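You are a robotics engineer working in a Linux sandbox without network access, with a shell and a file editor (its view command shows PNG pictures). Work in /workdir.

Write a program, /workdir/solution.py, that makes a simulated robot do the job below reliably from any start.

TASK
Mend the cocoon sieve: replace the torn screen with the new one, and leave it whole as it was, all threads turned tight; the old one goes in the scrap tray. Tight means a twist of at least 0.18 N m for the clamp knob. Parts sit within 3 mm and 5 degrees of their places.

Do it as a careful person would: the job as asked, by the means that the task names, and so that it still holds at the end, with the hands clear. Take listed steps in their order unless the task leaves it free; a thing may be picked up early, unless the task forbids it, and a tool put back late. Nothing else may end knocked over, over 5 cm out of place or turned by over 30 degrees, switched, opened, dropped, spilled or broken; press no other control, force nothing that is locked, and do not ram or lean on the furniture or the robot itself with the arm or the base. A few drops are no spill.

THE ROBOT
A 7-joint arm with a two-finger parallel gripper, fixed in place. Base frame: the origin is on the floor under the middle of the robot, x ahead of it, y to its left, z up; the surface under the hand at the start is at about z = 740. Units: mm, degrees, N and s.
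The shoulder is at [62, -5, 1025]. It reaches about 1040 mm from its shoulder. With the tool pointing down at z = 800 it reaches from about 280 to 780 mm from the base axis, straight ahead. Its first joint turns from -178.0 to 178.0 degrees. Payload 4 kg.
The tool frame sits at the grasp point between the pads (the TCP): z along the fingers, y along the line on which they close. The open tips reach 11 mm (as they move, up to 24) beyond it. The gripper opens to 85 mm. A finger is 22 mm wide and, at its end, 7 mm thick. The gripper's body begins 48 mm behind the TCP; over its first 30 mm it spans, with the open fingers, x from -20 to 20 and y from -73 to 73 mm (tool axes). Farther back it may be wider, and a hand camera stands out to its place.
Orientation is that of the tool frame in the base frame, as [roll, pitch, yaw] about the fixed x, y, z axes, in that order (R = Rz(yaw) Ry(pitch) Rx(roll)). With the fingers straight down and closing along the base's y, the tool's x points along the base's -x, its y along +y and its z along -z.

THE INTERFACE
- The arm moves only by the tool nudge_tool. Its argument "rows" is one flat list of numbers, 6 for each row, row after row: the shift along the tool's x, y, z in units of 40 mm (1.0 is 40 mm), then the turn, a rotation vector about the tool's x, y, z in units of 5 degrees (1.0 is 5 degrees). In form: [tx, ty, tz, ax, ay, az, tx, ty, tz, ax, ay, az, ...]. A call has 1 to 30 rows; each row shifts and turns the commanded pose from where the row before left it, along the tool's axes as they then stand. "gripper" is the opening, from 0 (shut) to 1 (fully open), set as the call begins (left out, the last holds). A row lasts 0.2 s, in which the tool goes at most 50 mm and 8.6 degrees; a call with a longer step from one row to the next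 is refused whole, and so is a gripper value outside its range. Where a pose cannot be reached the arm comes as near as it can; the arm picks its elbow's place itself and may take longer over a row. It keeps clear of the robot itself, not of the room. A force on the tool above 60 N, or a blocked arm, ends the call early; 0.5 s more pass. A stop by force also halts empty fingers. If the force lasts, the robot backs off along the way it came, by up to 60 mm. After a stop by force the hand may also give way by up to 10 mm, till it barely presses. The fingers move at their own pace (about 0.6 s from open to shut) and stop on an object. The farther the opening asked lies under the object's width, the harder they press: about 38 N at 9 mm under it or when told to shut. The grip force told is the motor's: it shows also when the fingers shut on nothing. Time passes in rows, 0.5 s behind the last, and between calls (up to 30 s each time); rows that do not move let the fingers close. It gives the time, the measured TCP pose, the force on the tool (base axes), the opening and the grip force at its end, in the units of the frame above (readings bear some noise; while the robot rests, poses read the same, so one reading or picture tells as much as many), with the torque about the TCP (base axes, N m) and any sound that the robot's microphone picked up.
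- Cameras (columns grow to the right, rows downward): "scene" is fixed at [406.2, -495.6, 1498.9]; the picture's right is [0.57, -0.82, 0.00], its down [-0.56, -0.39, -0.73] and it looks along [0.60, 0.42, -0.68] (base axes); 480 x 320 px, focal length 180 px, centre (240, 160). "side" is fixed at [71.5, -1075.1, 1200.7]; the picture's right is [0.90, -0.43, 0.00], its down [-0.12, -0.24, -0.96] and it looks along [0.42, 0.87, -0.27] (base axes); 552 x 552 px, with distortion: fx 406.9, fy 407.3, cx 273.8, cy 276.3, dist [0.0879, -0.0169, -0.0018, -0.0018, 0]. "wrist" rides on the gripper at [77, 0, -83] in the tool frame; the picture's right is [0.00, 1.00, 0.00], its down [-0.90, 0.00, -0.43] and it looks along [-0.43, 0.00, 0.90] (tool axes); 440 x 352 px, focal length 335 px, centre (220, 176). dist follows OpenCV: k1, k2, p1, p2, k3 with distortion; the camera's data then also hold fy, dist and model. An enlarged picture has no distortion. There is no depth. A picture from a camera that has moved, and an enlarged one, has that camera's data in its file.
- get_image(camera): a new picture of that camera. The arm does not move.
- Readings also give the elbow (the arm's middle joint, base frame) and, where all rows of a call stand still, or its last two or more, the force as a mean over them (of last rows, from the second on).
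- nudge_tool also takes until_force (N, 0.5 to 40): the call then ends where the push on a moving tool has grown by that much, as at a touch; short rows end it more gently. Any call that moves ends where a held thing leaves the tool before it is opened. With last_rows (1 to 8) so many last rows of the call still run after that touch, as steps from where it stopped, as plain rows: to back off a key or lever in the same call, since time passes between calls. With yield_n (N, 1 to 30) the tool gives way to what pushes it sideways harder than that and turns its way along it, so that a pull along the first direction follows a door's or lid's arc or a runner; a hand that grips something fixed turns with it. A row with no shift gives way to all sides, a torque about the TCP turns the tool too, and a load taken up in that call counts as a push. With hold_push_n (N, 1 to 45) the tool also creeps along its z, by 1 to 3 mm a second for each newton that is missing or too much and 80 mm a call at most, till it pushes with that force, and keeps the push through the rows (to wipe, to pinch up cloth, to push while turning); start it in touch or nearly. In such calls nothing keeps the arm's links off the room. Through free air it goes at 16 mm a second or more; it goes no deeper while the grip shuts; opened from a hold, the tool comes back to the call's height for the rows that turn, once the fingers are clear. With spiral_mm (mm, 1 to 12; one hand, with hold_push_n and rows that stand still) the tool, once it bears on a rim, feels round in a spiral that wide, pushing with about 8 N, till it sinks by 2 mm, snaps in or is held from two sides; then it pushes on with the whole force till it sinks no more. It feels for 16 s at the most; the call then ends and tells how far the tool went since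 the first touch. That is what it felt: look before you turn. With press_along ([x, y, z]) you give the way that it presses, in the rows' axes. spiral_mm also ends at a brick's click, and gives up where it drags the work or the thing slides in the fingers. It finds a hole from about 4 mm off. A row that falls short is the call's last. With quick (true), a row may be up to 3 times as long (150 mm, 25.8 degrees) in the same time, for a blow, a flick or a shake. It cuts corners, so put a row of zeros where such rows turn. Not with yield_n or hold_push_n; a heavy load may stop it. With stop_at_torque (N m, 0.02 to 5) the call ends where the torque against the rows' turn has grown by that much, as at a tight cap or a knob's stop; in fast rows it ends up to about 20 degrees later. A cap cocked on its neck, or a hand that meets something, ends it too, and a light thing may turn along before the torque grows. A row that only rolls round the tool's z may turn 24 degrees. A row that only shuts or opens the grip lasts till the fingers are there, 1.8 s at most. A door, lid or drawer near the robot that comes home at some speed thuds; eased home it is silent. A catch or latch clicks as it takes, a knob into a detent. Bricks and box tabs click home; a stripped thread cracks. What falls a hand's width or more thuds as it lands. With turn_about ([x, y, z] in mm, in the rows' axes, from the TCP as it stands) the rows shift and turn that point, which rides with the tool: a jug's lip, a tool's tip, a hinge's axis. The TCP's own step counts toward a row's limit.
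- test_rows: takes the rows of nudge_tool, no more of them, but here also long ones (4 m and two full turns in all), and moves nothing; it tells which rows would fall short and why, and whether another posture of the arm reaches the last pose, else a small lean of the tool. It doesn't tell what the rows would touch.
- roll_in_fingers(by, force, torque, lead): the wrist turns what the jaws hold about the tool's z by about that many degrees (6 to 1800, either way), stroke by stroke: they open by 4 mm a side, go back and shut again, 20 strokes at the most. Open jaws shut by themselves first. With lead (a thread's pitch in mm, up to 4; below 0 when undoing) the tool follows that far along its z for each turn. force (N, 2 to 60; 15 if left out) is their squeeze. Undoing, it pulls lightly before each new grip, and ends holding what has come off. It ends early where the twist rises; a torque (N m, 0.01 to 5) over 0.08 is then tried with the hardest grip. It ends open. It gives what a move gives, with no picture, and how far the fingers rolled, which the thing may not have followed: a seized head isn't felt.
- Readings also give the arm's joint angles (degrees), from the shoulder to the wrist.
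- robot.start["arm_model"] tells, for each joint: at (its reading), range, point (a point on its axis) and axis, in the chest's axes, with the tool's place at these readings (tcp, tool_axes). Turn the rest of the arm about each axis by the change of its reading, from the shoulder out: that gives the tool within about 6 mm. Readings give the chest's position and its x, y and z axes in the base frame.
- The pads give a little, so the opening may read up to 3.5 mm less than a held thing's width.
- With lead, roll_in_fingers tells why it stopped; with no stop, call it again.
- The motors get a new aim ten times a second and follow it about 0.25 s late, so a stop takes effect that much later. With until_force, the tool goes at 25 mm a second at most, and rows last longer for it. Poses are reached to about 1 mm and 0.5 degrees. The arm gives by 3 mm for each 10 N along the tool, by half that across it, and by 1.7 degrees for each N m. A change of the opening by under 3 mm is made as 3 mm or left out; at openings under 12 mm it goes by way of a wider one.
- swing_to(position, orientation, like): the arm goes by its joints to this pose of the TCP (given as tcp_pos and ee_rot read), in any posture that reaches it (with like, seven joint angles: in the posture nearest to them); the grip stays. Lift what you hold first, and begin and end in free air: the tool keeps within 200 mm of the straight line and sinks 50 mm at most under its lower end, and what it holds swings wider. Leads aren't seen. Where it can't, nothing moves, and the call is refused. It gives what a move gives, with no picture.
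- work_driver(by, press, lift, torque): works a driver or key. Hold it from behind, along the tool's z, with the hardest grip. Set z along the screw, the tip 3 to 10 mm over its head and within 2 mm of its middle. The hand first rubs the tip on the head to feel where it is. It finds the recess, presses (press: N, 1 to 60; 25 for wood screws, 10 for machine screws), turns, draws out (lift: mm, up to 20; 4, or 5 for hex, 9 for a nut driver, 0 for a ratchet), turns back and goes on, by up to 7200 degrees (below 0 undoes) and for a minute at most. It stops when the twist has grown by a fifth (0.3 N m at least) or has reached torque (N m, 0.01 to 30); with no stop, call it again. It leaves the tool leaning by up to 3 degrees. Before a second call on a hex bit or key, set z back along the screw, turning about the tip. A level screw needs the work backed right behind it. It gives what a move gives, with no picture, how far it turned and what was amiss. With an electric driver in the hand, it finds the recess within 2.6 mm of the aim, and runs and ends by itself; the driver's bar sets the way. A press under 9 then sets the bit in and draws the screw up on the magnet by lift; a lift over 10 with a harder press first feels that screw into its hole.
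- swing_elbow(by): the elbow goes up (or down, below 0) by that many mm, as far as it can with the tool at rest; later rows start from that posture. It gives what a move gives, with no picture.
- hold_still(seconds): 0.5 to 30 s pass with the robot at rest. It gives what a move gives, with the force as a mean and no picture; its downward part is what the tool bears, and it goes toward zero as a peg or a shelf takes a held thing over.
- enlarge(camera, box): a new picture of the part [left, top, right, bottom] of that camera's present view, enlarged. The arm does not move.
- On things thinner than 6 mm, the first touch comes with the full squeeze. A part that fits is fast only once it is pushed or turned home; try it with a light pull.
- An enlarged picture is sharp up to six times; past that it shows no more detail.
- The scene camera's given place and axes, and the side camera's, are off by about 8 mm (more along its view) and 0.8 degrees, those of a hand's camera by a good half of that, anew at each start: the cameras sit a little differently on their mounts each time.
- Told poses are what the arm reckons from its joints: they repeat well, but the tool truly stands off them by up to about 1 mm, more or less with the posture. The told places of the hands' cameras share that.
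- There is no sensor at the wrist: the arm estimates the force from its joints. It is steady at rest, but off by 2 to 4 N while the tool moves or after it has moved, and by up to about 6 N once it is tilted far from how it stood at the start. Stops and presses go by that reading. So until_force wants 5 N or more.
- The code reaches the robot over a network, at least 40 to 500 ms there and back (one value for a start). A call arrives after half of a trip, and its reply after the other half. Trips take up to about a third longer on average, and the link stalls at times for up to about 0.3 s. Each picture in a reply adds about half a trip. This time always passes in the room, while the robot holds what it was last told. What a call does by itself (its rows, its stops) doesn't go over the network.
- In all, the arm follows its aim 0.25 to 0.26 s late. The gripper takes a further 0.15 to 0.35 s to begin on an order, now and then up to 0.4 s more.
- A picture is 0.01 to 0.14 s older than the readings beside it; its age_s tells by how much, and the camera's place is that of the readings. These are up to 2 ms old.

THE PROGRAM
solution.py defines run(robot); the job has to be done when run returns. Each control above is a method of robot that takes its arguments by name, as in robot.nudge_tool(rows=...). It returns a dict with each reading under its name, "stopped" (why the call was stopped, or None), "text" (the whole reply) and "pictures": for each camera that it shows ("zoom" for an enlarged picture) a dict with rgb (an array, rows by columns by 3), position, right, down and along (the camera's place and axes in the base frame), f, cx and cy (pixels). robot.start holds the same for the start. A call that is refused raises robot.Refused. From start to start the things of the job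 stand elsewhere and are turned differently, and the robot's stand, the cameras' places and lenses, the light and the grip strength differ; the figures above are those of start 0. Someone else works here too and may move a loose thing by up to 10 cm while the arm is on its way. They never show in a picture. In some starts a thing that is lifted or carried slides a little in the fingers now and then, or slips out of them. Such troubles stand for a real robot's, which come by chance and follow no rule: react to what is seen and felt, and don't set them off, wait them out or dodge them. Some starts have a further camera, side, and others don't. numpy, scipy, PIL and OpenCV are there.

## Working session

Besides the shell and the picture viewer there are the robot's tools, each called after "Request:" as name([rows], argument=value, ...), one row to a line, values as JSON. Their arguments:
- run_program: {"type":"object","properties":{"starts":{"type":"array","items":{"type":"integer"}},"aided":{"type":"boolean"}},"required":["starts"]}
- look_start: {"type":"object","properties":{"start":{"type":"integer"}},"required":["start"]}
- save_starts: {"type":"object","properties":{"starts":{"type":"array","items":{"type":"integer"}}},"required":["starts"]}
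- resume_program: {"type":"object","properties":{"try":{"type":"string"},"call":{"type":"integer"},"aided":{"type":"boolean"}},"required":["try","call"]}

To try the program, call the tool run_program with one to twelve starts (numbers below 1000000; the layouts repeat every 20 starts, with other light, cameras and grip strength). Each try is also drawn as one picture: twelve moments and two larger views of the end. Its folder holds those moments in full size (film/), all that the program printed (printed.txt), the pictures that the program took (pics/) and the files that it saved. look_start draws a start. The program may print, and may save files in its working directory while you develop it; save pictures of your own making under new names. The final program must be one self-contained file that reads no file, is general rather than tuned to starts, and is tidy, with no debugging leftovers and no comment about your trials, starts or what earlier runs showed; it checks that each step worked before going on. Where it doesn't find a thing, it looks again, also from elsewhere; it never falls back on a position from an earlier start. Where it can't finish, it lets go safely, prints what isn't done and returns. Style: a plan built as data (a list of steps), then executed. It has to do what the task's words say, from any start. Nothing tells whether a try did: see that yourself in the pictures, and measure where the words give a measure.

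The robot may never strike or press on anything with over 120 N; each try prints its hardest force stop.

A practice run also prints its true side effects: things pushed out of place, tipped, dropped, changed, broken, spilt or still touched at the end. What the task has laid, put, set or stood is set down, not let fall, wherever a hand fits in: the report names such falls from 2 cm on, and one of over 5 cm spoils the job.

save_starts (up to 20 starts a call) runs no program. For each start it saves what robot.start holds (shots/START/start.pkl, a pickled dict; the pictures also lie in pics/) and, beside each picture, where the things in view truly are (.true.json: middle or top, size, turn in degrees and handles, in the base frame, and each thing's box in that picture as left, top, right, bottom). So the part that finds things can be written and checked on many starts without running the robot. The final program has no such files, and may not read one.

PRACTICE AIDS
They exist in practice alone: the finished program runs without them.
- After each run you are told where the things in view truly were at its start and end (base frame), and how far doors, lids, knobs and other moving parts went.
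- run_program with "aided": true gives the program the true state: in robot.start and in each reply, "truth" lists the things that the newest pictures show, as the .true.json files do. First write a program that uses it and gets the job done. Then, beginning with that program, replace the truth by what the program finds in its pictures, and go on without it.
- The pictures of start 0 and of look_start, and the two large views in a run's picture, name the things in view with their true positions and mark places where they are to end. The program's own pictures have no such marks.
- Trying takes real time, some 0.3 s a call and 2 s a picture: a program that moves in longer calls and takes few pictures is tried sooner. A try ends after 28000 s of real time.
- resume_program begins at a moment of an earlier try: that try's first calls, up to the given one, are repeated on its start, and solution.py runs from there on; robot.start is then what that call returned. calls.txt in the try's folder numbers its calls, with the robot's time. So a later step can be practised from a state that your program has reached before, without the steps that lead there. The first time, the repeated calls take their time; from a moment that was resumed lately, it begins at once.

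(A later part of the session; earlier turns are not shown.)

View /workdir/runs/051_start111/film.png

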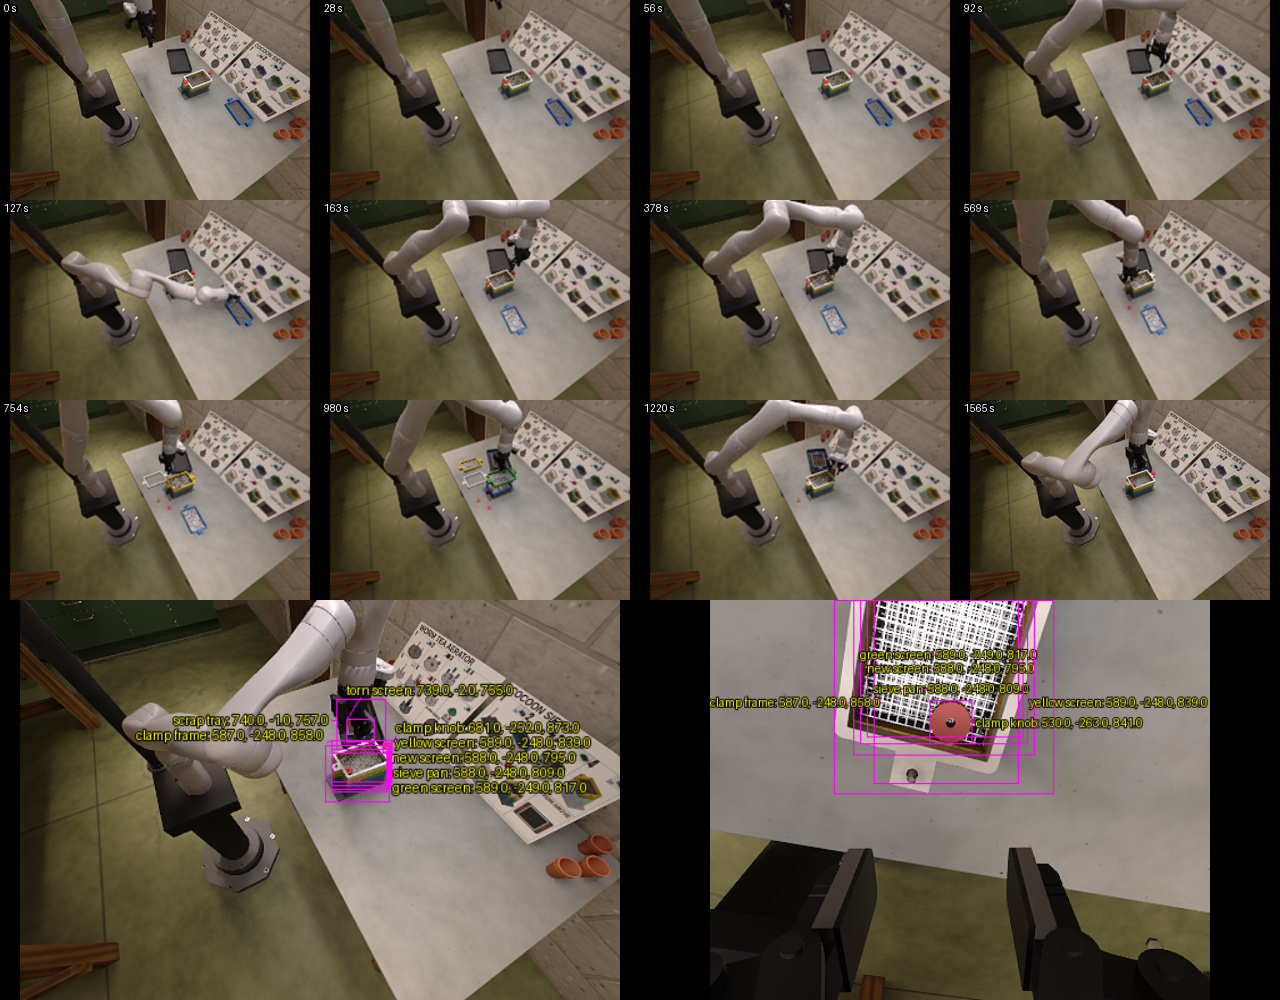

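```bash
cd /workdir && sed -n 200,760p solution.py
```

```text
    def mask_fingers(self):
        self.open = np.ones(self.rgb.shape[:2], np.uint8)
        gap, tip = self.opening / 2 - 3, tip_reach(self.opening) + 4
        finger = np.array([(x, y, z) for x in (-15, 15) for y, z in
                           ((gap, tip), (gap + 14, tip), (gap + 28, -12), (gap, -30))])
        knuckle = np.array([(x, y, z) for x in (-20, 20) for y, z in
                            ((gap, -15), (gap + 30, -15), (76, -48), (0, -48))])
        for side in (-1, 1):
            for piece in (finger, knuckle):
                self.cover(carry(self.tool, piece * [1, side, 1]))

    @property
    def camera(self):
        return self.tool @ self.eye.mount

    def project(self, points, camera=None):
        local = carry(inv(self.camera if camera is None else camera), points)
        return self.centre + self.focal * local[..., :2] / np.maximum(local[..., 2:], 5.0)

    def cover(self, corners):
        """Rule out what lies behind a convex body."""
        hull = cv2.convexHull(np.clip(self.project(corners), -2e4, 2e4).astype(np.int32))
        cv2.fillConvexPoly(self.open, hull, 0)

    def cover_part(self, part, pose):
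        for x, y, _ in part.boxes:
            self.cover(carry(pose, grid([-x - 1, x + 1], [-y - 1, y + 1], [0, -part.height]).reshape(-1, 3)))

    def colours(self):
        return self.rgb / self.eye.table_colour

    def tint(self, part):
        return part.tint(*np.moveaxis(self.colours(), -1, 0)).astype(np.float32)

    def sample(self, image, pixels):
        """The image at these pixels, and which of them can be seen."""
        pixels = np.clip(pixels, -1e4, 1e4).astype(np.float32)
        return (cv2.remap(image, pixels, None, cv2.INTER_LINEAR, borderMode=cv2.BORDER_REPLICATE),
                cv2.remap(self.open, pixels, None, cv2.INTER_NEAREST) > 0)


@dataclass
class Edges:
    """Points of a part's outline, and where a view shows them."""
    view: View
    points: np.ndarray
    pixels: np.ndarray
    normals: np.ndarray
    weights: np.ndarray     # how much each point says about the part's x and y
    sought: np.ndarray      # the same, summed over all points in view

    def misses(self, pose, camera=None):
        shown = self.view.project(carry(pose, self.points), camera)
        return np.sum((shown - self.pixels) * self.normals, 1)


def trace(view, image, pose, points, outward, span, least):
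    """Seek the steepest fall of the image across each point's edge, within span pixels."""
    at = view.project(carry(pose, points))
    tangent = view.project(carry(pose, points + np.cross([0, 0, 1], outward))) - at
    tangent /= norm(tangent, axis=1, keepdims=True) + 1e-9
    normal = tangent[:, ::-1] * [1, -1]
    normal *= np.sign(np.sum(normal * (view.project(carry(pose, points + outward)) - at), 1))[:, None]
    steps = np.arange(-np.ceil(span) - 1.5, np.ceil(span) + 1.6, 0.5)
    profile, seen = 0, True
    for aside in (-1, 0, 1):
        values, shown = view.sample(image, (at + aside * tangent)[:, None] + steps[:, None] * normal[:, None])
        profile, seen = profile + values / 3, seen & shown.all(1)
    fall, steps = profile[:, :-4] - profile[:, 4:], steps[2:-2]
    best = 1 + np.argmax((fall * (1 - 0.4 * (steps / (span + 0.5)) ** 2))[:, 1:-1], 1)
    before, peak, after = (fall[np.arange(len(best)), best + k] for k in (-1, 0, 1))
    offset = steps[best] + 0.25 * np.clip((after - before) / np.maximum(2 * peak - before - after, 1e-6), -1, 1)
    good = seen & (peak > least)
    weights = outward[:, :2] ** 2
    return Edges(view, points[good], (at + offset[:, None] * normal)[good], normal[good],
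                 weights[good], weights[seen].sum(0))


def trace_part(view, part, pose, span):
    """Trace a part's top face, but for edges that a sliver of its side blurs, or else its silhouette."""
    points, outward = (np.pad(half, ((0, 0), (0, 1))) for half in np.hsplit(part.edges, 2))
    ray = carry(inv(pose), view.camera[:3, 3]) - points
    side = np.sum(ray * outward, 1) * part.height * view.focal / np.sum(ray * ray, 1)
    image, clear = view.tint(part), side > min(span, 3) + 1
    if part in KNOBS:
        points[side > 0, 2] = -KNOB_RIM
        image, clear = image / (view.colours()[..., 0] + 0.1), np.isfinite(side)
    elif part is TRAY:
        points[side > 0, 2] = -part.height
        clear = np.isfinite(side)
    elif part is FRAME:         # the white frame does not stand out from the mesh within it
        clear |= (side < 0.5) & (np.sum(points * outward, 1) > 0)
    elif part is not PAN:       # the pan's rim stands out from its shaded walls alone
        clear |= side < 0.5
    return trace(view, image, pose, points[clear], outward[clear], span, 0.25 * part.contrast)


def softened(misses, scale=0.5):
    """Residuals whose squares sum to a loss that shrugs off outliers."""
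    return np.sign(misses) * np.sqrt(np.log1p((misses / scale) ** 2))


class Eye:
    """Finds parts in wrist pictures. It keeps the camera's true mount apart from the one that the robot tells."""

    def __init__(self, tool, picture):
        self.mount = MOUNT
        self.told_mount = MOUNT @ shift(0, 0, (inv(tool @ MOUNT) @ camera_of(picture))[2, 3])
        self.table_colour = np.full(3, 150, np.float32)

    def plan_view(self, views, image_of, places, height):
        """The pictures laid onto a level plane: the mean image at these places, and where it is known."""
        points = np.dstack([places, np.full(places.shape[:2], height)])
        total, weight = 0, 0
        for view in views:
            values, seen = view.sample(image_of(view), view.project(points))
            share = seen / np.sum((points - view.camera[:3, 3]) ** 2, -1) ** 3 * 1e16
            total, weight = total + np.atleast_3d(values) * share[..., None], weight + share
        return np.squeeze(total / np.maximum(weight, 1e-9)[..., None]), weight > 0

    def spot(self, part, views, height, places, yaws, penalty=0.0):
        """Search these places and yaws. Returns the best pose and the share of its outline that shows."""
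        cell = places[1, 0, 0] - places[0, 0, 0]
        image, known = self.plan_view(views, lambda view: view.tint(part), places, height)
        image = cv2.GaussianBlur(image.astype(np.float32), (0, 0), 1.5 / cell)
        known = cv2.erode(known.astype(np.uint8), np.ones((5, 5), np.uint8))
        slope = [known * 6 / cell * one for one in np.gradient(image)]
        middle = int(norm(part.half) / cell) + 2
        best = -np.inf, None, 0.0
        for yaw in yaws:
            axes = turn("z", yaw)[:2, :2]
            cells = tuple(np.round(part.edges[:, :2] @ axes.T / cell).astype(int).T + middle)
            score = 0
            for axis, normals in zip(axes.T, part.edges[:, 2:].T):
                outline = np.zeros((2 * middle + 1,) * 2, np.float32)
                np.add.at(outline, cells, -normals / abs(part.edges[:, 2:]).sum())
                step = np.clip((axis[0] * slope[0] + axis[1] * slope[1]) / part.contrast, -1, 1)
                score = score + cv2.filter2D(step.astype(np.float32), -1, outline, borderType=cv2.BORDER_CONSTANT)
            score = cv2.GaussianBlur(score, (0, 0), 0.7)
            merit = score - penalty
            if merit.max() > best[0]:
                at = np.unravel_index(merit.argmax(), merit.shape)
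                best = merit[at], flat(*places[at], height, yaw), score[at]
        return best[1:]

    def fit(self, part, views, pose, give, spans=(7, 4, 2, 1.5)):
        """Refine a pose by the edges. give is how far it may be off in each of its six ways.

        Returns the pose and the share of the outline in view that agrees with it,
        lengthwise or across, whichever is less.
        """
        change = np.zeros(6)
        for span in spans:
            found = [trace_part(view, part, pose @ nudged(change * give), span) for view in views]

            def residuals(trial):
                placed = pose @ nudged(trial * give)
                return np.concatenate([softened(edges.misses(placed), span / 3) for edges in found] + [trial])

            change = least_squares(residuals, change, x_scale=1 / np.maximum(give, 0.05), max_nfev=15).x
        pose = pose @ nudged(change * give)
        agreeing = sum(edges.weights[abs(edges.misses(pose)) < part.tolerance].sum(0) for edges in found)
        return pose, min(agreeing / np.maximum(sum(edges.sought for edges in found), len(part.edges) / 40))

    def calibrate(self, views, poses, height):
        """Work out the camera's true mount from views all round the clamp frame.

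        poses holds the frame's pose as each view shows it alone. Returns its true pose.
        """
        give = np.r_[5, 5, 8, 0.5, 0.5, 0.5,                                    # the mount
                     20, 20, 0.3, 0, 0, 5,                                      # the frame
                     np.tile([0.3, 0.3, 0.3, 0.04, 0.04, 0.04], len(views))]    # the tool in each view
        first = flat(*poses[0][:2, 3], height, yaw_of(poses[0]))
        found = [trace_part(view, FRAME, pose, 1.5) for view, pose in zip(views, poses)]

        def residuals(trial):
            mount, frame, *slack = map(nudged, (trial * give).reshape(-1, 6))
            return np.concatenate([
                softened(edges.misses(first @ frame, edges.view.tool @ play @ MOUNT @ mount), scale) * 0.6
                for edges, play in zip(found, slack)] + [trial])

        change = np.zeros(len(give))
        for scale in (30.0, 3.0, 0.5):
            change = least_squares(residuals, change, max_nfev=25).x
        mount, frame = (change * give).reshape(-1, 6)[:2]
        self.mount = MOUNT @ nudged(mount)
        return first @ nudged(frame)


# ---------------------------------------------------------------- moving

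DOWN = turn("x", 180)       # fingers down, with the camera toward the heading


def hand(position, heading, lean=0.0):
    """A pose of the tool. A lean swings the finger tips toward the camera's side."""
    return flat(*position, heading) @ DOWN @ turn("y", lean)


def heading_of(tool):
    return np.degrees(np.arctan2(tool[0, 1], -tool[1, 1]))


class Arm:
    """Moves the tool to poses of the base frame."""

    def __init__(self, robot):
        self.robot = robot
        self.take_in(robot.start)
        model = robot.start["arm_model"]
        base, shoulder, _, elbow, _, wrist, _ = np.array(model["point"])
        self.shoulder = np.r_[base[:2], shoulder[2]] + robot.start["chest position"]
        upper, lower, bend = norm(elbow - shoulder), norm(wrist - elbow), np.radians(model["range"][3][1])
        self.stretched, self.folded = upper + lower, np.hypot(upper + lower * np.cos(bend), lower * np.sin(bend))
        self.hand_length = norm(model["tcp"] - wrist)

    def take_in(self, reading):
        self.reading, self.opening = reading, reading["width"]
        self.pose = shift(*reading["tcp_pos"]) @ turn("xyz", reading["ee_rot"])

    @property
    def twist(self):
        """How far the upper arm is turned from the posture with the elbow over the shoulder."""
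        return abs(self.reading["joint angles"][2])

    def polar(self, point):
        """Distance and bearing of a point from the first joint's axis."""
        x, y = point[:2] - self.shoulder[:2]
        return np.hypot(x, y), np.degrees(np.arctan2(y, x))

    def point(self, distance, bearing, height):
        return carry(flat(*self.shoulder[:2], height, bearing), [distance, 0, 0])

    def wrist_roll(self, tool):
        """The last joint's angle at this pose, with the elbow up."""
        return wrap(heading_of(tool) - self.polar(tool[:3, 3])[1])

    def leeway(self, tool):
        """How far the wrist can still go out from the shoulder, and in toward it."""
        wrist = carry(tool, [0, 0, -self.hand_length])
        reach = norm(wrist - self.shoulder)
        return self.stretched - reach, min(reach - self.folded, self.polar(wrist)[0] - 130)

    def call(self, name, **arguments):
        try:
            self.take_in(getattr(self.robot, name)(**arguments))
        except self.robot.Refused as refusal:
            raise Trouble(f"the arm refused a move ({refusal})") from None
        return self.reading["stopped"]

    def way(self, goals, step):
        """Poses from here through the goals, round the base and within the range of the wrist."""
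        stations = []
        for tool in (self.pose, *goals):
            upright = hand(tool[:3, 3], heading_of(tool))
            stations.append(np.r_[self.polar(tool[:3, 3]), tool[2, 3], self.wrist_roll(tool),
                                  change_of(inv(upright) @ tool)[3:]])
        here, last_joint = stations[0], self.reading["joint angles"][6]
        here[3] = last_joint + wrap(here[3] - last_joint)
        poses = [self.pose]
        for station in stations[1:]:
            change = station - here
            if abs(wrap(change[3])) < 10:
                change[3] = wrap(change[3])
            length = norm([change[0], np.radians(change[1]) * max(here[0], station[0]), change[2]])
            count = int(max(1, np.ceil(length / step), np.ceil(norm([change[1] + change[3], *change[4:]]) / 8)))
            poses += [hand(self.point(*at[:3]), at[1] + at[3]) @ nudged(np.r_[0, 0, 0, at[4:]])
                      for at in here + np.linspace(0, 1, count + 1)[1:, None] * change]
            here = here + change
        return poses

    def send(self, steps, **options):
        """Run steps of the tool, in mm and degrees. Returns why the arm stopped early, if it did."""
        rows = np.array(steps, float) / [40, 40, 40, 5, 5, 5]
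        for first in range(0, len(rows), 30):
            if stopped := self.call("nudge_tool", rows=rows[first:first + 30].ravel().tolist(), **options):
                return stopped
        return None

    def try_go(self, *goals, step=40.0, **options):
        at, *poses = self.way(goals, step)
        steps = []
        for pose in poses:      # the arm takes tenths, so what is rounded off goes into the next step
            steps.append(np.round(change_of(inv(at) @ pose), 1))
            at = at @ nudged(steps[-1])
        return self.send(steps, **options)

    def go(self, *goals, **options):
        if stopped := self.try_go(*goals, **options):
            raise Trouble(f"the arm was stopped ({stopped})")
        if norm(self.pose[:3, 3] - goals[-1][:3, 3]) > 8:
            raise Trouble("the arm fell short of its goal")

    def feel(self, goal, step=3.0, force=6.0, **options):
        """Go slowly until something is met. Returns how much of the way was left."""
        met = self.try_go(goal, step=step, until_force=force, **options)
        return norm(self.pose[:3, 3] - goal[:3, 3]) if met else 0.0

    def drag(self, goal):
        """Go against a drag, making up for what the arm gives, and then ease off. Returns whether the way was free."""
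        lead = np.eye(4)
        for _ in range(6):
            if self.try_go(goal, step=5, until_force=25):
                return False
            lead = lead @ inv(self.pose) @ goal
            if norm((goal - self.pose)[:3, 3]) < 0.8:
                break
        self.try_go(self.pose @ inv(lead), step=5)
        return True

    def centre(self, aim, reach):
        """Nudge the tool to each side of where it was last sent, then set it in the middle of the room that it had.

        Returns that pose and the room's width.
        """
        ends = []
        for step in np.array([(0, 1), (0, -2), (1, 1), (-2, 0)]) * reach:
            count = int(np.ceil(norm(step) / 1.2))
            self.send([np.r_[step / count, 0, 0, 0, 0]] * count)
            ends.append(carry(inv(aim), self.pose[:3, 3])[:2])
        middle = (np.max(ends, 0) + np.min(ends, 0)) / 2
        self.send([np.r_[middle + [reach, 0], 0, 0, 0, 0]])
        return aim @ shift(*middle), np.ptp(ends, axis=0).max()

    def raised(self, tool, height):
        """The pose lifted to this height, and moved in or out if it were beyond reach there."""
        tool = shift(0, 0, max(0.0, height - tool[2, 3])) @ tool
        bearing = self.polar(tool[:3, 3])[1]
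        outward = self.point(5, bearing, 0) - self.point(0, bearing, 0)
        for _ in range(60):
            out, back = self.leeway(tool)
            if out < 12 or back < 6:
                tool = shift(*np.sign(out - back) * outward) @ tool
        return tool

    def travel(self, goal, height, **options):
        """Go up to this height, across, and down to the goal."""
        up, over = self.raised(self.pose, height), self.raised(goal, height)
        straight = norm(up - over) < 45 and norm(up[:3, :3] - over[:3, :3]) < 0.1
        needed = [] if straight else [one for one, end in ((up, self.pose), (over, goal)) if norm(one - end) > 3]
        self.go(*needed, goal, **options)

    def straighten(self, height):
        """Rise to this height, with the elbow over the shoulder. The tool keeps its tilt if the arm won't turn it."""
        self.go(self.raised(self.pose, height - 150))
        bearing, rolled = float(self.polar(self.pose[:3, 3])[1]), float(self.wrist_roll(self.pose))
        for orientation, roll in (([180, -17, bearing], 0), (self.reading["ee_rot"], rolled)):
            with suppress(Trouble):
                self.call("swing_to", position=self.point(430, bearing, height).tolist(),
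                          orientation=list(orientation), like=[bearing, 5, 0, 72, 0, 86, roll])
                return

    def roll(self, angle):
        """Turn the upright tool clockwise. Returns the twist that it then meets."""
        self.send([[0, 0, 0, 0, 0, angle]])
        return self.reading["moment"][2]

    def grip(self, opening):
        self.send([np.zeros(6)], gripper=opening / 85)
        return self.opening


# ---------------------------------------------------------------- grasps

LEANS = 0, 20, 40, 55, 65


def hand_points(opening):
    """Points all over the outside of the gripper, its camera and the wrist, in the tool's frame."""
    gap = opening / 2
    boxes = [(-11, 11, gap + 8, 0, 24), (-16, 16, gap + 26, -25, 0), (-20, 20, gap + 34, -60, -25),
             (-15, 15, gap / 4 + 63, -95, -55), (55, 105, 25, -115, -60)]
    drums = [(46, height) for height in range(-190, -60, 25)] + [(50, height) for height in range(-350, -220, 40)]
    return np.vstack([grid(np.linspace(back, front, 3), np.linspace(-side, side, 5), np.linspace(top, end, 4))
                      .reshape(-1, 3) for back, front, side, top, end in boxes]
                     + [np.c_[circle(0, radius, 16)[:, :2], np.full(16, height)] for radius, height in drums])


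@dataclass(frozen=True, eq=False)
class Grasp:
    tool: np.ndarray        # the tool's pose in the part's frame
    thickness: float
    lean: float = 0.0

    @property
    def opening(self):
        return self.thickness + 16

    @property
    def hover(self):
        """Where the tool looks at the part from, far enough back to see a screen's end."""
        return shift(0, 0, 70) @ self.tool @ shift(-90 if self.thickness == WALL and not self.lean else 0)

    @cached_property
    def sweep(self):
        """The middle of the grip, and points of the hand on its way there from that look, in the part's frame."""
        points = np.vstack([[0, 0, tip_reach(self.thickness)], hand_points(self.opening)])
        return np.vstack([carry(tool, points) for tool in (self.tool, (self.tool + self.hover) / 2, self.hover)])


def grasp_at(x, y, depth, heading, thickness, lean):
    """A pinch whose finger tips reach this deep under the top face, at x and y."""
    reach, slant = tip_reach(thickness), np.radians(lean)
    tips = hand([x, y, 11 * abs(np.sin(slant)) - depth], heading, lean)
    return Grasp(tips @ shift(0, 0, -reach), thickness, lean)


def wall_grasps(lean=0.0, along=18.0):
    """Pinches of a long wall. The camera then sees the nearer lug."""
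    return [grasp_at(end * along, side * (BODY_Y - WALL / 2), 13.0, 90 - 90 * end, WALL, lean)
            for end in (1, -1) for side in (1, -1)]


def lug_grasps(lean):
    """Pinches of a lug and the short wall behind it."""
    thickness, aside = LUG_X - BODY_X + WALL, 8 * np.sin(np.radians(lean))
    return [grasp_at(end * (LUG_X - thickness / 2), side * aside, 13.5, side * 90, thickness, lean)
            for end in (1, -1) for side in (1, -1)]


def knob_grasp(heading, lean=0.0):
    return grasp_at(0, 0, 11.0, heading, 2 * KNOB_R, lean)


def grasps_of(part, leaning=False):
    if part in KNOBS:       # a knob that lies close to the sieve is taken with the camera leaning away from it
        leans = LEANS + (-20, -30) if leaning else (0,)
        return [knob_grasp(heading, lean) for heading in range(0, 360, 15) for lean in leans]
    return [grasp for lean in (LEANS if leaning else (0,))
            for grasp in wall_grasps(lean) + (lug_grasps(lean) if lean else [])]


# ---------------------------------------------------------------- the bench

PLACES = grid(np.arange(150.0, 1150.0, 3.0), np.arange(-900.0, 600.0, 3.0))
ALL_YAWS = np.arange(0.0, 180.0, 3.0)
# distance, bearing, height and lean of the tool for a look over the whole table, and for a second one
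SURVEYS = ([(430, bearing, 480, 17) for bearing in (36, 2, -32, -66)]
           + [(560, bearing, 470, 29) for bearing in (-58, -32, -6, 20)],
           [(620, bearing, 430, 36) for bearing in (33, 7, -19, -45)]
           + [(440, bearing, 380, 10) for bearing in (-70, -45, -20, 5, 30)])
# how far a pose may be off, in its six ways
LEVEL = np.array([5, 5, 0.15, 0.02, 0.02, 3])
UNSURE = np.array([6, 6, 6, 0.5, 0.5, 3])
CLEAR = 205.0           # height over the table at which the hand and its load pass over everything
HIGH = 480.0            # and at which the arm can swing freely


def footprint(pose, half, margin):
    local = carry(inv(pose), np.dstack([PLACES, np.zeros(PLACES.shape[:2])]))
    return (abs(local[..., 0]) < half[0] + margin) & (abs(local[..., 1]) < half[1] + margin)


def distances(places, pose):
    return norm(places - pose[:2, 3], axis=-1)


def apart(pose, other):
    """How far the holes of a screen would move between two poses."""
    holes = [[STUD_X, 0, 0], [-STUD_X, 0, 0]]
    return norm((carry(pose, holes) - carry(other, holes))[:, :2], axis=1).max()


def same_way(pose, like):
    """The parts look the same end for end: of the two poses, the one that is turned like the other."""
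    return pose @ turn("z", 180) if pose[:3, 0] @ like[:3, 0] < 0 else pose


class Bench:
    """What is known of the table and the things on it, and the looks that keep it true."""

    def __init__(self, robot):
        self.robot, self.arm = robot, Arm(robot)
        self.eye = Eye(self.arm.pose, robot.start["pictures"]["wrist"])
        self.table = TABLE
        self.pan = self.home = None                 # the pan's pose at the height of the table, and where it belongs
        self.fitted = [*SCREENS, *KNOBS]            # what is on the studs
        self.loose = {NEW: None, TRAY: None}        # the poses of everything else
        self.bare = None                            # where the table showed bare
        self.held = self.grasp = self.in_hand = None

    @property
    def top(self):
        """The uppermost layer of the sieve."""
        return max([PAN, *(part for part in self.fitted if part not in KNOBS)], key=seat_height)

    def seat(self, part):
        """A part's pose in the finished sieve."""
        along = STUD_X * (1 - 2 * KNOBS.index(part)) if part in KNOBS else 0
        return self.pan @ shift(along, 0, seat_height(part))

    def place_of(self, part):
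        return self.loose[part] if part in self.loose else self.seat(part)

    def note(self, part, pose):
        if part in self.loose:
            self.loose[part] = flat(*pose[:3, 3], yaw_of(pose))
        else:
            before = np.eye(4) if self.pan is None else self.pan
            self.pan = same_way(flat(*pose[:2, 3], self.table, yaw_of(pose)), before)

    def travel(self, goal, **options):
        if self.arm.twist > 110:
            self.arm.straighten(self.table + HIGH)
        self.arm.travel(self.arm.raised(goal, 0), self.table + CLEAR, **options)

    def look(self):
        """Take a picture. It tells the tool's pose more finely than the readings do."""
        view = View(self.eye, self.robot.get_image(camera="wrist")["pictures"]["wrist"], self.arm.opening)
        self.arm.pose = view.tool
        return view

    def spot_near(self, part, views, guess, radius):
        axis = np.arange(-radius - norm(part.half) - 8, radius + norm(part.half) + 8, 2.0)
        places = grid(guess[0, 3] + axis, guess[1, 3] + axis)
        yaws = yaw_of(guess) + (np.zeros(1) if part in KNOBS else np.arange(-12, 13, 3))
        return self.eye.spot(part, views, guess[2, 3], places, yaws, 1.0 * (distances(places, guess) > radius))

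    def sight(self, part, views, guess, radius=20, give=LEVEL):
        """The part's pose if it shows within the radius of the guess, else None."""
        pose, _ = self.spot_near(part, views, guess, radius)
        pose, agreement = self.eye.fit(part, views, pose, give * [1, 1, 1, 1, 1, part not in KNOBS])
        return pose if agreement > 0.55 else None

    def guess_mount(self, part, groups, guess):
        """Take the camera's mount under which a part's outline shows best in these groups of views."""
        def match(mount):
            self.eye.mount = mount
            return sum(self.spot_near(part, views, guess, 30)[1] for views in groups)

        self.eye.mount = max(MOUNTS, key=match)

    def locate(self, part, radius=20):
        """See from here just where a part is."""
        view = self.look()
        if self.held:
            view.cover_part(self.held, view.tool @ self.in_hand)
        pose = self.sight(part, [view], self.place_of(part), radius)
        if pose is None:
            raise Trouble(f"the {part.name} is not where it should be")
        self.note(part, pose)
        return self.place_of(part)

    def overlook(self, part):
        """See from high above just where a large thing is."""
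        distance, bearing = self.arm.polar(self.place_of(part)[:3, 3])
        near = np.clip(distance - 35, 380, 620)
        lean = 25.5 + np.degrees(np.arctan2(distance - 35 - near, 400))
        self.travel(hand(self.arm.point(near, bearing, self.table + 320), bearing, lean), gripper=1.0)
        return self.locate(part)

    # ---- the whole table

    def sweep(self, stations):
        views = []
        for distance, bearing, height, lean in stations:
            self.travel(hand(self.arm.point(distance, bearing, self.table + height), bearing, lean), gripper=1.0)
            views.append(self.look())
        return views
```

```bash
cd /workdir && sed -n 760,1311p solution.py
```

```text
    def survey(self):
        """Look over the table and find everything, each thing nearest to where it last was."""
        mark = KNOB_PAIR if set(KNOBS) <= set(self.fitted) else self.top if self.fitted else PLATE
        self.arm.straighten(self.table + HIGH)
        views = []
        for stations in SURVEYS:
            views += self.sweep(stations)
            if self.bare is None:
                rgb, known = self.eye.plan_view(views, lambda view: view.rgb, PLACES, self.table)
                middle = distances(PLACES, shift(*self.arm.point(500, -20, 0))) < 280
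                self.eye.table_colour = np.median(rgb[known & middle], 0).astype(np.float32)
            if self.home is None:       # the camera is not calibrated yet
                guess, _ = self.eye.spot(mark, views, self.table + seat_height(mark), PLACES, ALL_YAWS)
                self.guess_mount(mark, [views], guess)
            found, missing = {}, []
            for part, last in {mark: self.pan, **self.loose}.items():
                penalty = 0.0 if last is None else distances(PLACES, last) / 1000
                for other, pose in found.items():
                    if other.half == part.half or part in KNOBS and other is mark:
                        penalty = penalty + footprint(pose, other.half, 0)
                height = self.table + (seat_height(mark) if part is mark else part.height)
                pose, score = self.eye.spot(part, views, height, PLACES, [0] if part in KNOBS else ALL_YAWS, penalty)
                if score < part.least_score:
                    missing.append(part.name)
                else:
                    found[part] = pose if last is None else same_way(pose, last)
            if not missing:
                break
        before = self.pan
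        for part, pose in found.items():
            self.note(part, pose)
        if self.home is not None and norm((self.pan - before)[:2, 3]) > 25:     # someone else has moved the sieve
            self.home = self.pan @ inv(before) @ self.home
        self.map_table(views)
        if missing:
            raise Trouble("not found: " + ", ".join(missing))

    def map_table(self, views):
        """Mark where the table is bare: even, of its own colour, and all of a piece."""
        colours, known = self.eye.plan_view(views, View.colours, PLACES, self.table)
        colours = cv2.GaussianBlur(colours.astype(np.float32), (0, 0), 1.0)
        light = np.maximum(colours.mean(-1), 0.01)
        even = norm(np.gradient(light), axis=0) < 0.06
        grey = np.ptp(colours, axis=-1) < 0.16 * light
        bare = (known & even & grey & (light > 0.6) & (light < 1.35)).astype(np.uint8)
        _, pieces, sizes, _ = cv2.connectedComponentsWithStats(bare, connectivity=4)
        self.bare = pieces == 1 + np.argmax(sizes[1:, cv2.CC_STAT_AREA])

    def touch_table(self):
        """Feel how high the table is."""
        grasp = knob_grasp(self.arm.polar(self.pan[:3, 3])[1] - yaw_of(self.pan))
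        tool = self.find_room(KNOBS[0], grasp, self.pan) @ grasp.tool
        tool[2, 3] = self.table + tip_reach(0)
        self.travel(shift(0, 0, 40) @ tool, gripper=0.0)
        if not self.arm.feel(shift(0, 0, 4) @ tool, step=4) and not self.arm.feel(shift(0, 0, -25) @ tool, step=1):
            raise Trouble("the table was not felt")
        rise = shift(0, 0, self.arm.pose[2, 3] - tool[2, 3])
        self.table += rise[2, 3]
        self.pan = rise @ self.pan
        self.loose = {part: rise @ pose for part, pose in self.loose.items()}

    def calibrate(self):
        """Look at the sieve from all round to learn how the camera sits on the hand."""
        views, top = [], self.seat(FRAME)
        bearing = self.arm.polar(top[:3, 3])[1]
        for roll, aside, height in ((-135, 50, 155), (-135, -50, 110), (-45, -50, 155), (-45, 50, 110),
                                    (45, 50, 155), (45, -50, 110), (135, -50, 155), (135, 50, 110)):
            over = hand(top[:3, 3] + [0, 0, height], bearing + roll)
            self.travel(over @ shift(0.4 * height - 55, aside), gripper=1.0)
            views.append(self.look())
        self.guess_mount(FRAME, [[view] for view in views], top)
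        for radius, give, needed in ((30, UNSURE, 4), (6, LEVEL, 6)):
            poses = {view: self.sight(FRAME, [view], top, radius, give) for view in views}
            poses = {view: pose for view, pose in poses.items() if pose is not None}
            if len(poses) < needed:
                raise Trouble("the clamp frame does not show from enough sides")
            top = self.eye.calibrate(list(poses), list(poses.values()), top[2, 3])
        self.note(FRAME, top)
        self.home = self.pan

    # ---- choosing

    def things(self):
        return {KNOB_PAIR: self.seat(KNOB_PAIR), **self.loose}

    def clearance(self, pose, grasp):
        """How far the hand stays from all things but the one that its grip is over."""
        gaps = [np.inf]
        for thing, place in self.things().items():
            local = carry(inv(place) @ pose, grasp.sweep)
            outside = np.c_[abs(local[:, :2]), local[:, 2]][:, None] - thing.boxes
            if outside[0, :, :2].max(-1).min() > 0:
                gaps.append(outside.max(-1).min())
        return min(gaps)

    def strain(self, pose, grasp, margin=6):
        """How awkward a grasp is with the part at this pose; infinite if it is out of reach or would hit something."""
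        tool = pose @ grasp.tool
        spare, roll = min(np.multiply(self.arm.leeway(tool), (1, 2))), abs(self.arm.wrist_roll(tool))
        if spare < 8 + margin or (gap := self.clearance(pose, grasp)) < margin:
            return np.inf
        wrist = max(0, roll - 80) / 2 + 4 * max(0, roll - 150)
        return max(0, 90 - spare) + 3 * max(0, 20 - gap) + wrist + abs(grasp.lean)

    def strains(self, grasps, *poses):
        return np.array([sum(self.strain(pose, grasp) for pose in poses) for grasp in grasps])

    def best_grasp(self, part, grasps, *goals):
        """The grasp that is easiest both where the part is and at its goals."""
        strains = self.strains(grasps, self.place_of(part), *goals)
        if not np.isfinite(strains).any():
            raise Trouble(f"the {part.name} is out of reach")
        return grasps[strains.argmin()]

    def taken(self, things, margin):
        return np.any([footprint(pose, thing.half, margin) for thing, pose in things.items()], 0)

    def find_room(self, part, grasp, near, kept=()):
        """A bare place close to a pose, where the part can be laid down in this grasp and picked up again."""
        square = np.dstack([grid(*[np.arange(-150.0, 151.0, 3.0)] * 2), np.zeros((101, 101))])
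        choices = []
        for margin, extra in ((22, 0), (12, 500)):
            taken = (~self.bare | self.taken(self.things() | dict(kept), 0.7 * margin)).astype(np.float32)
            for swing in np.arange(-180, 180, 15):
                yaw = yaw_of(near) + swing
                shape = np.all(abs(carry(turn("z", -yaw), square))[..., :2] < np.add(part.half, (10, margin)), -1)
                places = PLACES[::4, ::4][cv2.filter2D(taken, -1, shape.astype(np.float32))[::4, ::4] < 0.5]
                costs = distances(places, near) + abs(swing) + extra
                choices += [(cost, *place, yaw) for cost, place in zip(costs, places)]
        best = np.inf, None
        for cost, x, y, yaw in sorted(choices):
            if cost > best[0]:
                break
            pose = flat(x, y, self.table + part.height, yaw)
            cost += 3 * self.strain(pose, grasp, 18)
            if grasp.lean and cost < best[0]:
                cost += 3 * self.strains(grasps_of(part), pose, self.seat(part)).min()
            if cost < best[0]:
                best = cost, pose
        if best[1] is None:
            raise Trouble(f"there is no room for the {part.name}")
        return best[1]
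# ---------------------------------------------------------------- the job

PITCH, THREAD = 1.0, 6.0                    # a knob's pitch, and the length that it runs on its stud
SNUG, TIGHT, FIRM = 0.2, 0.29, 0.33         # N m as read: a knob is on its seat, is tight, needs no more
UNDO, DO_UP = -60, 60                       # the wrist's roll at which a stroke begins
TRIES = 6


class Job(Bench):
    """The steps of the repair. Each takes up the work from wherever a mishap left it."""

    # ---- gripping and letting go

    def reach_for(self, part, tool):
        """From above a part, lower the open fingers round it."""
        self.arm.go(shift(0, 0, 20) @ tool, step=25)
        if self.arm.feel(tool) > 3:
            raise Trouble(f"the fingers met something on the way to the {part.name}")

    def clasp(self, part, grasp):
        if abs(self.arm.grip(0) - grasp.thickness) > 4:
            raise Trouble(f"the fingers missed the {part.name}")
        self.held, self.grasp, self.in_hand = part, grasp, inv(grasp.tool)

    def check_grip(self):
        if self.arm.opening < self.grasp.thickness - 4:
            raise Trouble(f"the {self.held.name} has left the fingers")

    def look_over(self, part, grasp, radius=20):
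        """Hover over a grasp and see just where the part is."""
        self.travel(self.place_of(part) @ grasp.hover, gripper=grasp.opening / 85)
        return self.locate(part, radius)

    def take(self, part, grasp):
        """Go to a part, see where it is and grip it."""
        tool = self.look_over(part, grasp) @ grasp.tool
        self.reach_for(part, tool)
        self.clasp(part, grasp)
        self.in_hand = shift(*carry(inv(self.arm.pose), tool[:3, 3]) * [1, 0, 1]) @ inv(grasp.tool)

    def lift(self, height):
        part = self.held
        if self.arm.feel(shift(0, 0, height) @ self.arm.pose, step=5, force=8):
            raise Trouble(f"the {part.name} does not lift")
        if part in self.fitted:
            self.fitted.remove(part)
        self.loose.pop(part, None)

    def check_hold(self):
        """See just how the held part sits in the fingers."""
        part, view = self.held, self.look()
        give = np.array([4, 0.3, 0.5, 0, 0, 0] if part in KNOBS else [4, 0.5, 3, 0.02, 0.1, 0.3])
        pose, agreement = max((self.eye.fit(part, [view], view.tool @ self.in_hand, give, spans)
                               for spans in ((4, 2, 1.5), (16, 8, 4, 2, 1.5))), key=lambda fit: fit[1])
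        if agreement < 0.5 or norm((pose - view.tool @ self.in_hand)[:3, 3]) > 2.5:
            raise Trouble(f"the {part.name} has slid in the fingers")
        self.in_hand = inv(view.tool) @ pose

    def let_go(self):
        self.arm.grip(self.grasp.opening)
        self.held = None
        self.arm.try_go(shift(0, 0, 30) @ self.arm.pose, step=15)

    def set_down(self, pose):
        """Lower the held part to this pose, till what is under it takes its weight."""
        part, tool = self.held, pose @ inv(self.in_hand)
        self.travel(shift(0, 0, 45) @ tool)
        near = shift(0, 0, 3) @ tool        # a screen that hangs askew touches early, and swings level under a push
        if self.arm.feel(near, step=5) > 8 and self.arm.feel(near, force=18) > 18:
            raise Trouble(f"something is in the way of the {part.name}")
        if not self.arm.reading["stopped"]:
            self.arm.feel(shift(0, 0, -1.5) @ tool, step=1, force=5)
        self.loose[part] = pose
        self.let_go()
        self.look_over(part, self.grasp)

    def park(self):
        """Lay the held part on the table. A knob leaves the large places to the screens that come after it."""
        kept = {}
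        if self.held in KNOBS and TORN in self.fitted:
            for part in (FRAME, YELLOW, GREEN):
                kept[part] = self.find_room(part, self.best_grasp(part, wall_grasps()), self.seat(part), kept)
        self.set_down(self.find_room(self.held, self.grasp, self.arm.pose @ self.in_hand, kept))

    def pick_up(self, part, *goals, leaning=False):
        """Take a part from the table, in a grasp that will also do at its goal."""
        self.take(part, self.best_grasp(part, grasps_of(part, leaning), *goals))
        self.lift(30)

    def fetch(self, part):
        """Move a part to where the upright hand can take it, unless it lies so already."""
        if self.strains(grasps_of(part), self.loose[part], self.seat(part)).min() == np.inf:
            self.pick_up(part, leaning=True)
            self.park()

    # ---- the sieve as a whole

    def slide_sieve(self, goal):
        """Slide the closed sieve along the table to this pose."""
        way = [shift(*share * (goal - self.pan)[:3, 3]) @ self.pan for share in np.linspace(0.25, 1, 4)]
        if np.any([footprint(pose, PAN.half, 0) & self.taken(self.loose, 0) for pose in way]):
            raise Trouble("something lies in the sieve's way")
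        move = goal @ inv(self.pan)
        grasps = [grasp for grasp in wall_grasps() if min(self.arm.leeway(move @ self.seat(FRAME) @ grasp.tool)) > 10]
        self.take(FRAME, self.best_grasp(FRAME, grasps))
        self.held = None
        free = self.arm.drag(goal @ inv(self.pan) @ self.arm.pose)
        self.note(FRAME, self.arm.pose @ self.in_hand)
        self.let_go()
        self.look_over(FRAME, self.grasp)
        if not free:
            raise Trouble("the sieve does not slide")

    def draw_in(self):
        """Draw the sieve nearer if the hand cannot stand upright over both knobs."""
        inward = self.arm.point(-1, self.arm.polar(self.pan[:3, 3])[1], 0) - self.arm.point(0, 0, 0)
        shifts = [shift(*length * inward) for length in range(0, 500, 5)]
        spare = np.array([min(self.arm.leeway(one @ self.seat(knob) @ knob_grasp(0).tool)[0] for knob in KNOBS)
                          for one in shifts])
        if spare[0] < 28:
            self.slide_sieve(shifts[np.argmax(spare > 40)] @ self.pan)

    def put_back(self):
        """Slide the sieve back to where it stood, if the work has moved it."""
        self.look_over(FRAME, self.best_grasp(FRAME, wall_grasps()))
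        for _ in range(3):
            if apart(self.pan, self.home) > 2:
                self.slide_sieve(self.home)
        if apart(self.pan, self.home) > 20:
            raise Trouble("the sieve is not back in its place")

    # ---- knobs

    def over_knob(self, knob, roll):
        """The tool's pose that grips a knob which is screwed home, with the wrist rolled so far."""
        seat = self.seat(knob)
        return seat @ knob_grasp(self.arm.polar(seat[:3, 3])[1] + roll - yaw_of(seat)).tool

    def gauge(self, knob, roll):
        """See a knob on its stud from two sides. Returns the tool's pose to grip it, and its height over its seat."""
        views, seat = [], self.seat(knob)
        for one in (roll - 180 * np.sign(roll), roll):
            self.travel(shift(0, 0, 54) @ self.over_knob(knob, one), gripper=(2 * KNOB_R + 16) / 85)
            views.append(self.look())
        first = self.sight(knob, views[-1:], shift(0, 0, THREAD / 2) @ seat, give=LEVEL * [1, 1, 10, 0, 0, 0])
        pose, agreement = self.eye.fit(knob, views, seat if first is None else first,
                                       np.array([5, 5, 5, 0, 0, 0]), (14, 7, 3, 1.5))
        if agreement < 0.5:
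            raise Trouble(f"the {knob.name} is not where it should be")
        offset = pose[:3, 3] - seat[:3, 3]
        return shift(*offset) @ self.over_knob(knob, roll), offset[2]

    def wind(self, knob, sense, **options):
        """Turn the gripped knob along its thread, stroke by stroke, till it comes off or is tight."""
        turned, lowest = 0.0, self.over_knob(knob, 0)[2, 3] + 2
        while not self.arm.call("roll_in_fingers", by=sense * 720, lead=sense * PITCH, **options):
            turned += max(abs(self.arm.reading["fingers rolled"]), 180)
            if turned > 360 * (THREAD + 3) / PITCH:
                raise Trouble(f"the {knob.name} does not follow its thread")
            x, y, z = self.arm.pose[:3, 3]      # keep the hand upright and its finger tips off the frame
            self.arm.go(hand([x, y, max(z, lowest)], heading_of(self.arm.pose)))
        self.check_grip()

    def unscrew(self, knob):
        """Undo a knob till it comes off its stud, and lay it on the table."""
        if knob in self.loose:
            return
        self.draw_in()
        self.reach_for(knob, self.gauge(knob, UNDO)[0])
        self.clasp(knob, knob_grasp(0))
        self.wind(knob, -1, force=30)
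        if self.arm.opening > self.grasp.thickness + 4:
            raise Trouble(f"the {knob.name} has not come off")
        self.arm.grip(0)
        self.lift(15)
        self.park()

    def set_on_stud(self, knob):
        """Bring a knob from the table to the start of its thread."""
        self.fetch(knob)
        self.pick_up(knob)
        self.in_hand = self.in_hand @ self.grasp.tool @ inv(knob_grasp(0).tool)
        self.grasp = knob_grasp(0)
        heading = heading_of(self.over_knob(knob, DO_UP))
        across = heading + wrap(yaw_of(self.pan) + 90 - heading, 180)      # so that both ends of the frame show
        self.travel(hand(self.seat(FRAME)[:3, 3] + [0, 0, 115], across))
        self.locate(FRAME)
        self.travel(shift(0, 0, STUD_PIN + 15) @ self.over_knob(knob, DO_UP))
        self.check_hold()
        start = shift(0, 0, THREAD) @ self.over_knob(knob, DO_UP) @ inv(self.in_hand @ self.grasp.tool)
        self.arm.feel(shift(0, 0, 2) @ start, step=1.5)
        for search in ({}, {"spiral_mm": 3}):
            if self.arm.pose[2, 3] > start[2, 3] + 4:
                self.arm.send(np.zeros((5, 6)), hold_push_n=8, **search)
                self.arm.send([[0, 0, -2, 0, 0, 0]] * 2, until_force=12)
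        aim, play = self.arm.centre(self.arm.pose, 2.5)
        if play > 3.5:
            raise Trouble(f"the {knob.name} does not go onto its stud")
        start[:2, 3] = aim[:2, 3]
        self.arm.feel(shift(0, 0, -1) @ start, step=1.5)
        self.fitted.append(knob)

    def screw_on(self, knob):
        """Run a knob down its stud till it is snug."""
        self.draw_in()
        if knob in self.fitted:
            self.reach_for(knob, self.gauge(knob, DO_UP)[0])
            self.clasp(knob, knob_grasp(0))
        else:
            self.set_on_stud(knob)
        self.wind(knob, 1, force=20, torque=SNUG)
        self.let_go()
        if self.gauge(knob, DO_UP)[1] > 1.5:
            raise Trouble(f"the {knob.name} is not home")

    def turn_home(self, knob):
        """Give a snug knob up to a quarter turn in small steps. Returns the twist that it bore, as read at rest."""
        self.reach_for(knob, self.gauge(knob, -10)[0])
        idle, twists, borne = np.mean([self.arm.roll(-10) for _ in range(6)]), [], 0.0
        self.clasp(knob, knob_grasp(0))
        while len(twists) < 45 and borne < FIRM:
            twists.append(self.arm.roll(2) - idle)
            self.check_grip()
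            borne = max(borne, sum(twists[-5:]) / 5)
        self.let_go()
        return borne

    def tighten(self, knob):
        """Tighten a knob. The other has to be on, or the screens would tip instead of being clamped."""
        for _ in range(3):
            if knob in self.fitted and self.turn_home(knob) > TIGHT:
                return
            self.screw_on(knob)
        raise Trouble(f"the {knob.name} does not come tight")

    # ---- screens

    def wiggle_down(self, tool, depth):
        """Sink in strokes to all sides through the pose where a screen meets a step of the studs. Returns the aim."""
        strokes = [shift(*carry(turn("z", 157.5 * index), [2.5, 0, height])) @ tool
                   for index, height in enumerate(np.arange(1.0, -3.3, -0.35))]
        aim = shift(0, 0, -depth) @ tool
        for _ in range(3):
            self.arm.go(shift(0, 0, 3) @ tool, *strokes, aim, step=1.6, until_force=20)
            if self.arm.pose[2, 3] < aim[2, 3] + 1:
                return aim
        raise Trouble(f"the {self.held.name} does not go onto the studs")

    def slip_on(self, part):
        """Wiggle the held screen onto the studs' pins, centre it on them by feel, and lower it onto its seat."""
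        tips = shift(0, 0, STUD_TOP + part.height - seat_height(part))
        # The camera sees only one end, so touch the pins beside the holes first: that shows if the other has sagged.
        beside = tips @ self.seat(part) @ shift(0, -9 * np.sign(self.grasp.tool[1, 3])) @ inv(self.in_hand)
        self.travel(shift(0, 0, 30) @ beside)
        if self.arm.feel(beside, step=4) > 6:
            raise Trouble(f"the {part.name} has slid in the fingers")
        self.arm.go(shift(0, 0, 15) @ beside)
        self.check_hold()
        tool = self.seat(part) @ inv(self.in_hand)
        middle, play = self.arm.centre(self.wiggle_down(tips @ tool, 7), 3.5)
        if play > 4.3:
            raise Trouble(f"the {part.name} does not go onto the studs")
        tool[:2, 3] = middle[:2, 3]
        self.wiggle_down(shift(0, 0, -STUD_PIN) @ tips @ tool, 5)
        self.arm.feel(shift(0, 0, -1.5) @ tool, step=4, force=12)
        high = (self.arm.pose - tool)[2, 3]     # it may be down all the same, if it has shifted in the fingers
        if high > 12 or high > 3 and self.sight(part, [self.look()], self.seat(part), 6) is None:
            raise Trouble(f"the {part.name} sticks on the studs")

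    def take_off(self, part):
        self.take(part, self.best_grasp(part, wall_grasps()))
        self.lift(STUD_TOP + part.height - seat_height(part) + 8)

    def remove(self, part):
        """Lift the frame or a screen off the studs and lay it on the table."""
        if part in self.fitted:
            self.take_off(part)
            self.park()

    def scrap(self, part):
        """Lay a screen in the scrap tray."""
        def place(end=0):
            return self.loose[TRAY] @ flat(0, 0, TRAY_FLOOR + part.height - TRAY.height, end)

        def in_tray():
            return part in self.loose and np.all(abs(carry(inv(place()), self.loose[part][:3, 3])[:2]) < 30)

        self.overlook(TRAY)
        if in_tray():
            return
        if part in self.fitted:
            self.take_off(part)
            if min(self.strain(place(end), self.grasp) for end in (0, 180)) == np.inf:
                self.park()
        if not self.held:
            self.pick_up(part, same_way(place(), self.loose[part]), leaning=True)
        self.set_down(min(place(0), place(180), key=lambda pose: self.strain(pose, self.grasp)))
        self.overlook(TRAY)
        if not in_tray():
            raise Trouble(f"the {part.name} is not in the tray")

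    def put_on(self, part):
        """Lower a screen or the frame over the studs onto the sieve."""
        if part not in self.fitted:
            self.fetch(part)
            self.pick_up(part, self.seat(part))
            beside = self.seat(part) @ self.grasp.tool @ shift(5, 125 * np.sign(self.in_hand[1, 3]))
            self.travel(self.arm.raised(beside, self.table + CLEAR))    # the camera sees the sieve past the screen
            self.check_hold()
            self.locate(self.top)
            self.slip_on(part)
            self.fitted.append(part)
            self.let_go()
        self.look_over(part, self.grasp)

    # ---- mishaps

    def seek(self, part, last):
        """Find out whether a part that was lost at this pose is on its studs. If not, it counts as loose."""
        seat, seen = self.seat(part), None
        off = norm((last - seat)[:2, 3])
        with suppress(Trouble):
            if part in KNOBS and off < 80:      # it may have dragged the sieve along
                self.survey()
                self.gauge(part, 90)
                seen = seat
            elif off < 30:
                self.loose[part] = seat
                seen = self.look_over(part, self.grasp, 45)
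        self.loose[part] = last if seen is None else seen
        if seen is not None and apart(seen, seat) < 10:
            del self.loose[part]
            self.fitted.append(part)
        elif seen is not None:                  # it lies on the sieve, beside the studs
            self.pick_up(part)
            self.park()

    def free_hand(self):
        """Lay down what the hand still holds, or find out whether what it lost lies on its seat."""
        part = self.held
        if part is None:
            if self.arm.reading["grasp_force"] > 1:
                self.arm.grip(min(self.arm.opening + 16, 85))
        elif abs(self.arm.grip(0) - self.grasp.thickness) > 4:
            last = self.arm.pose @ self.in_hand
            self.held = None
            self.fitted = [other for other in self.fitted if other is not part]
            self.loose.pop(part, None)
            self.seek(part, last)
        elif part in self.fitted or part in self.loose:
            over = (self.arm.pose @ self.in_hand - self.place_of(part))[2, 3]
            self.arm.feel(shift(0, 0, -over - 1.5) @ self.arm.pose)
            self.let_go()
        elif self.arm.feel(self.arm.raised(self.arm.pose, self.table + CLEAR), step=5, force=20):
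            raise Trouble(f"the {part.name} does not lift")
        else:
            self.park()

    def attempt(self, step, *parts):
        """Do a step. After a mishap, free the hand, look over the table and go at it again."""
        for count in range(TRIES):
            try:
                if count:
                    self.free_hand()
                    self.survey()
                elif self.arm.twist > 40:
                    self.arm.straighten(self.table + HIGH)
                step(self, *parts)
                return True
            except Trouble as trouble:
                print(f"Trouble: {trouble}.")
        return False

    def stand_clear(self):
        self.arm.go(self.arm.raised(self.arm.pose, self.table + CLEAR + 80))

    def give_up(self):
        """Put down what the hand holds, right under it if there is no better place, and stand clear."""
        with suppress(Trouble):
            self.free_hand()
        with suppress(Trouble):
            if self.held:
                self.arm.feel(shift(0, 0, self.table - self.arm.pose[2, 3]) @ self.arm.pose, step=5)
                self.let_go()
            self.stand_clear()


PLAN = [
    (Job.survey,), (Job.touch_table,), (Job.calibrate,), (Job.draw_in,), (Job.fetch, NEW),
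    (Job.unscrew, KNOBS[0]), (Job.unscrew, KNOBS[1]),
    (Job.remove, FRAME), (Job.remove, YELLOW), (Job.remove, GREEN), (Job.scrap, TORN),
    (Job.put_on, NEW), (Job.put_on, GREEN), (Job.put_on, YELLOW), (Job.put_on, FRAME),
    (Job.screw_on, KNOBS[0]), (Job.screw_on, KNOBS[1]), (Job.tighten, KNOBS[1]), (Job.tighten, KNOBS[0]),
    (Job.put_back,), (Job.stand_clear,),
]


def describe(step, *parts):
    return " ".join([step.__name__.replace("_", " "), *(part.name for part in parts)])


def run(robot):
    job = Job(robot)
    for index, step in enumerate(PLAN):
        if not job.attempt(*step):
            job.give_up()
            print("Not done:", ", ".join(describe(*left) for left in PLAN[index:]))
            return
    print("The sieve is mended.")
```

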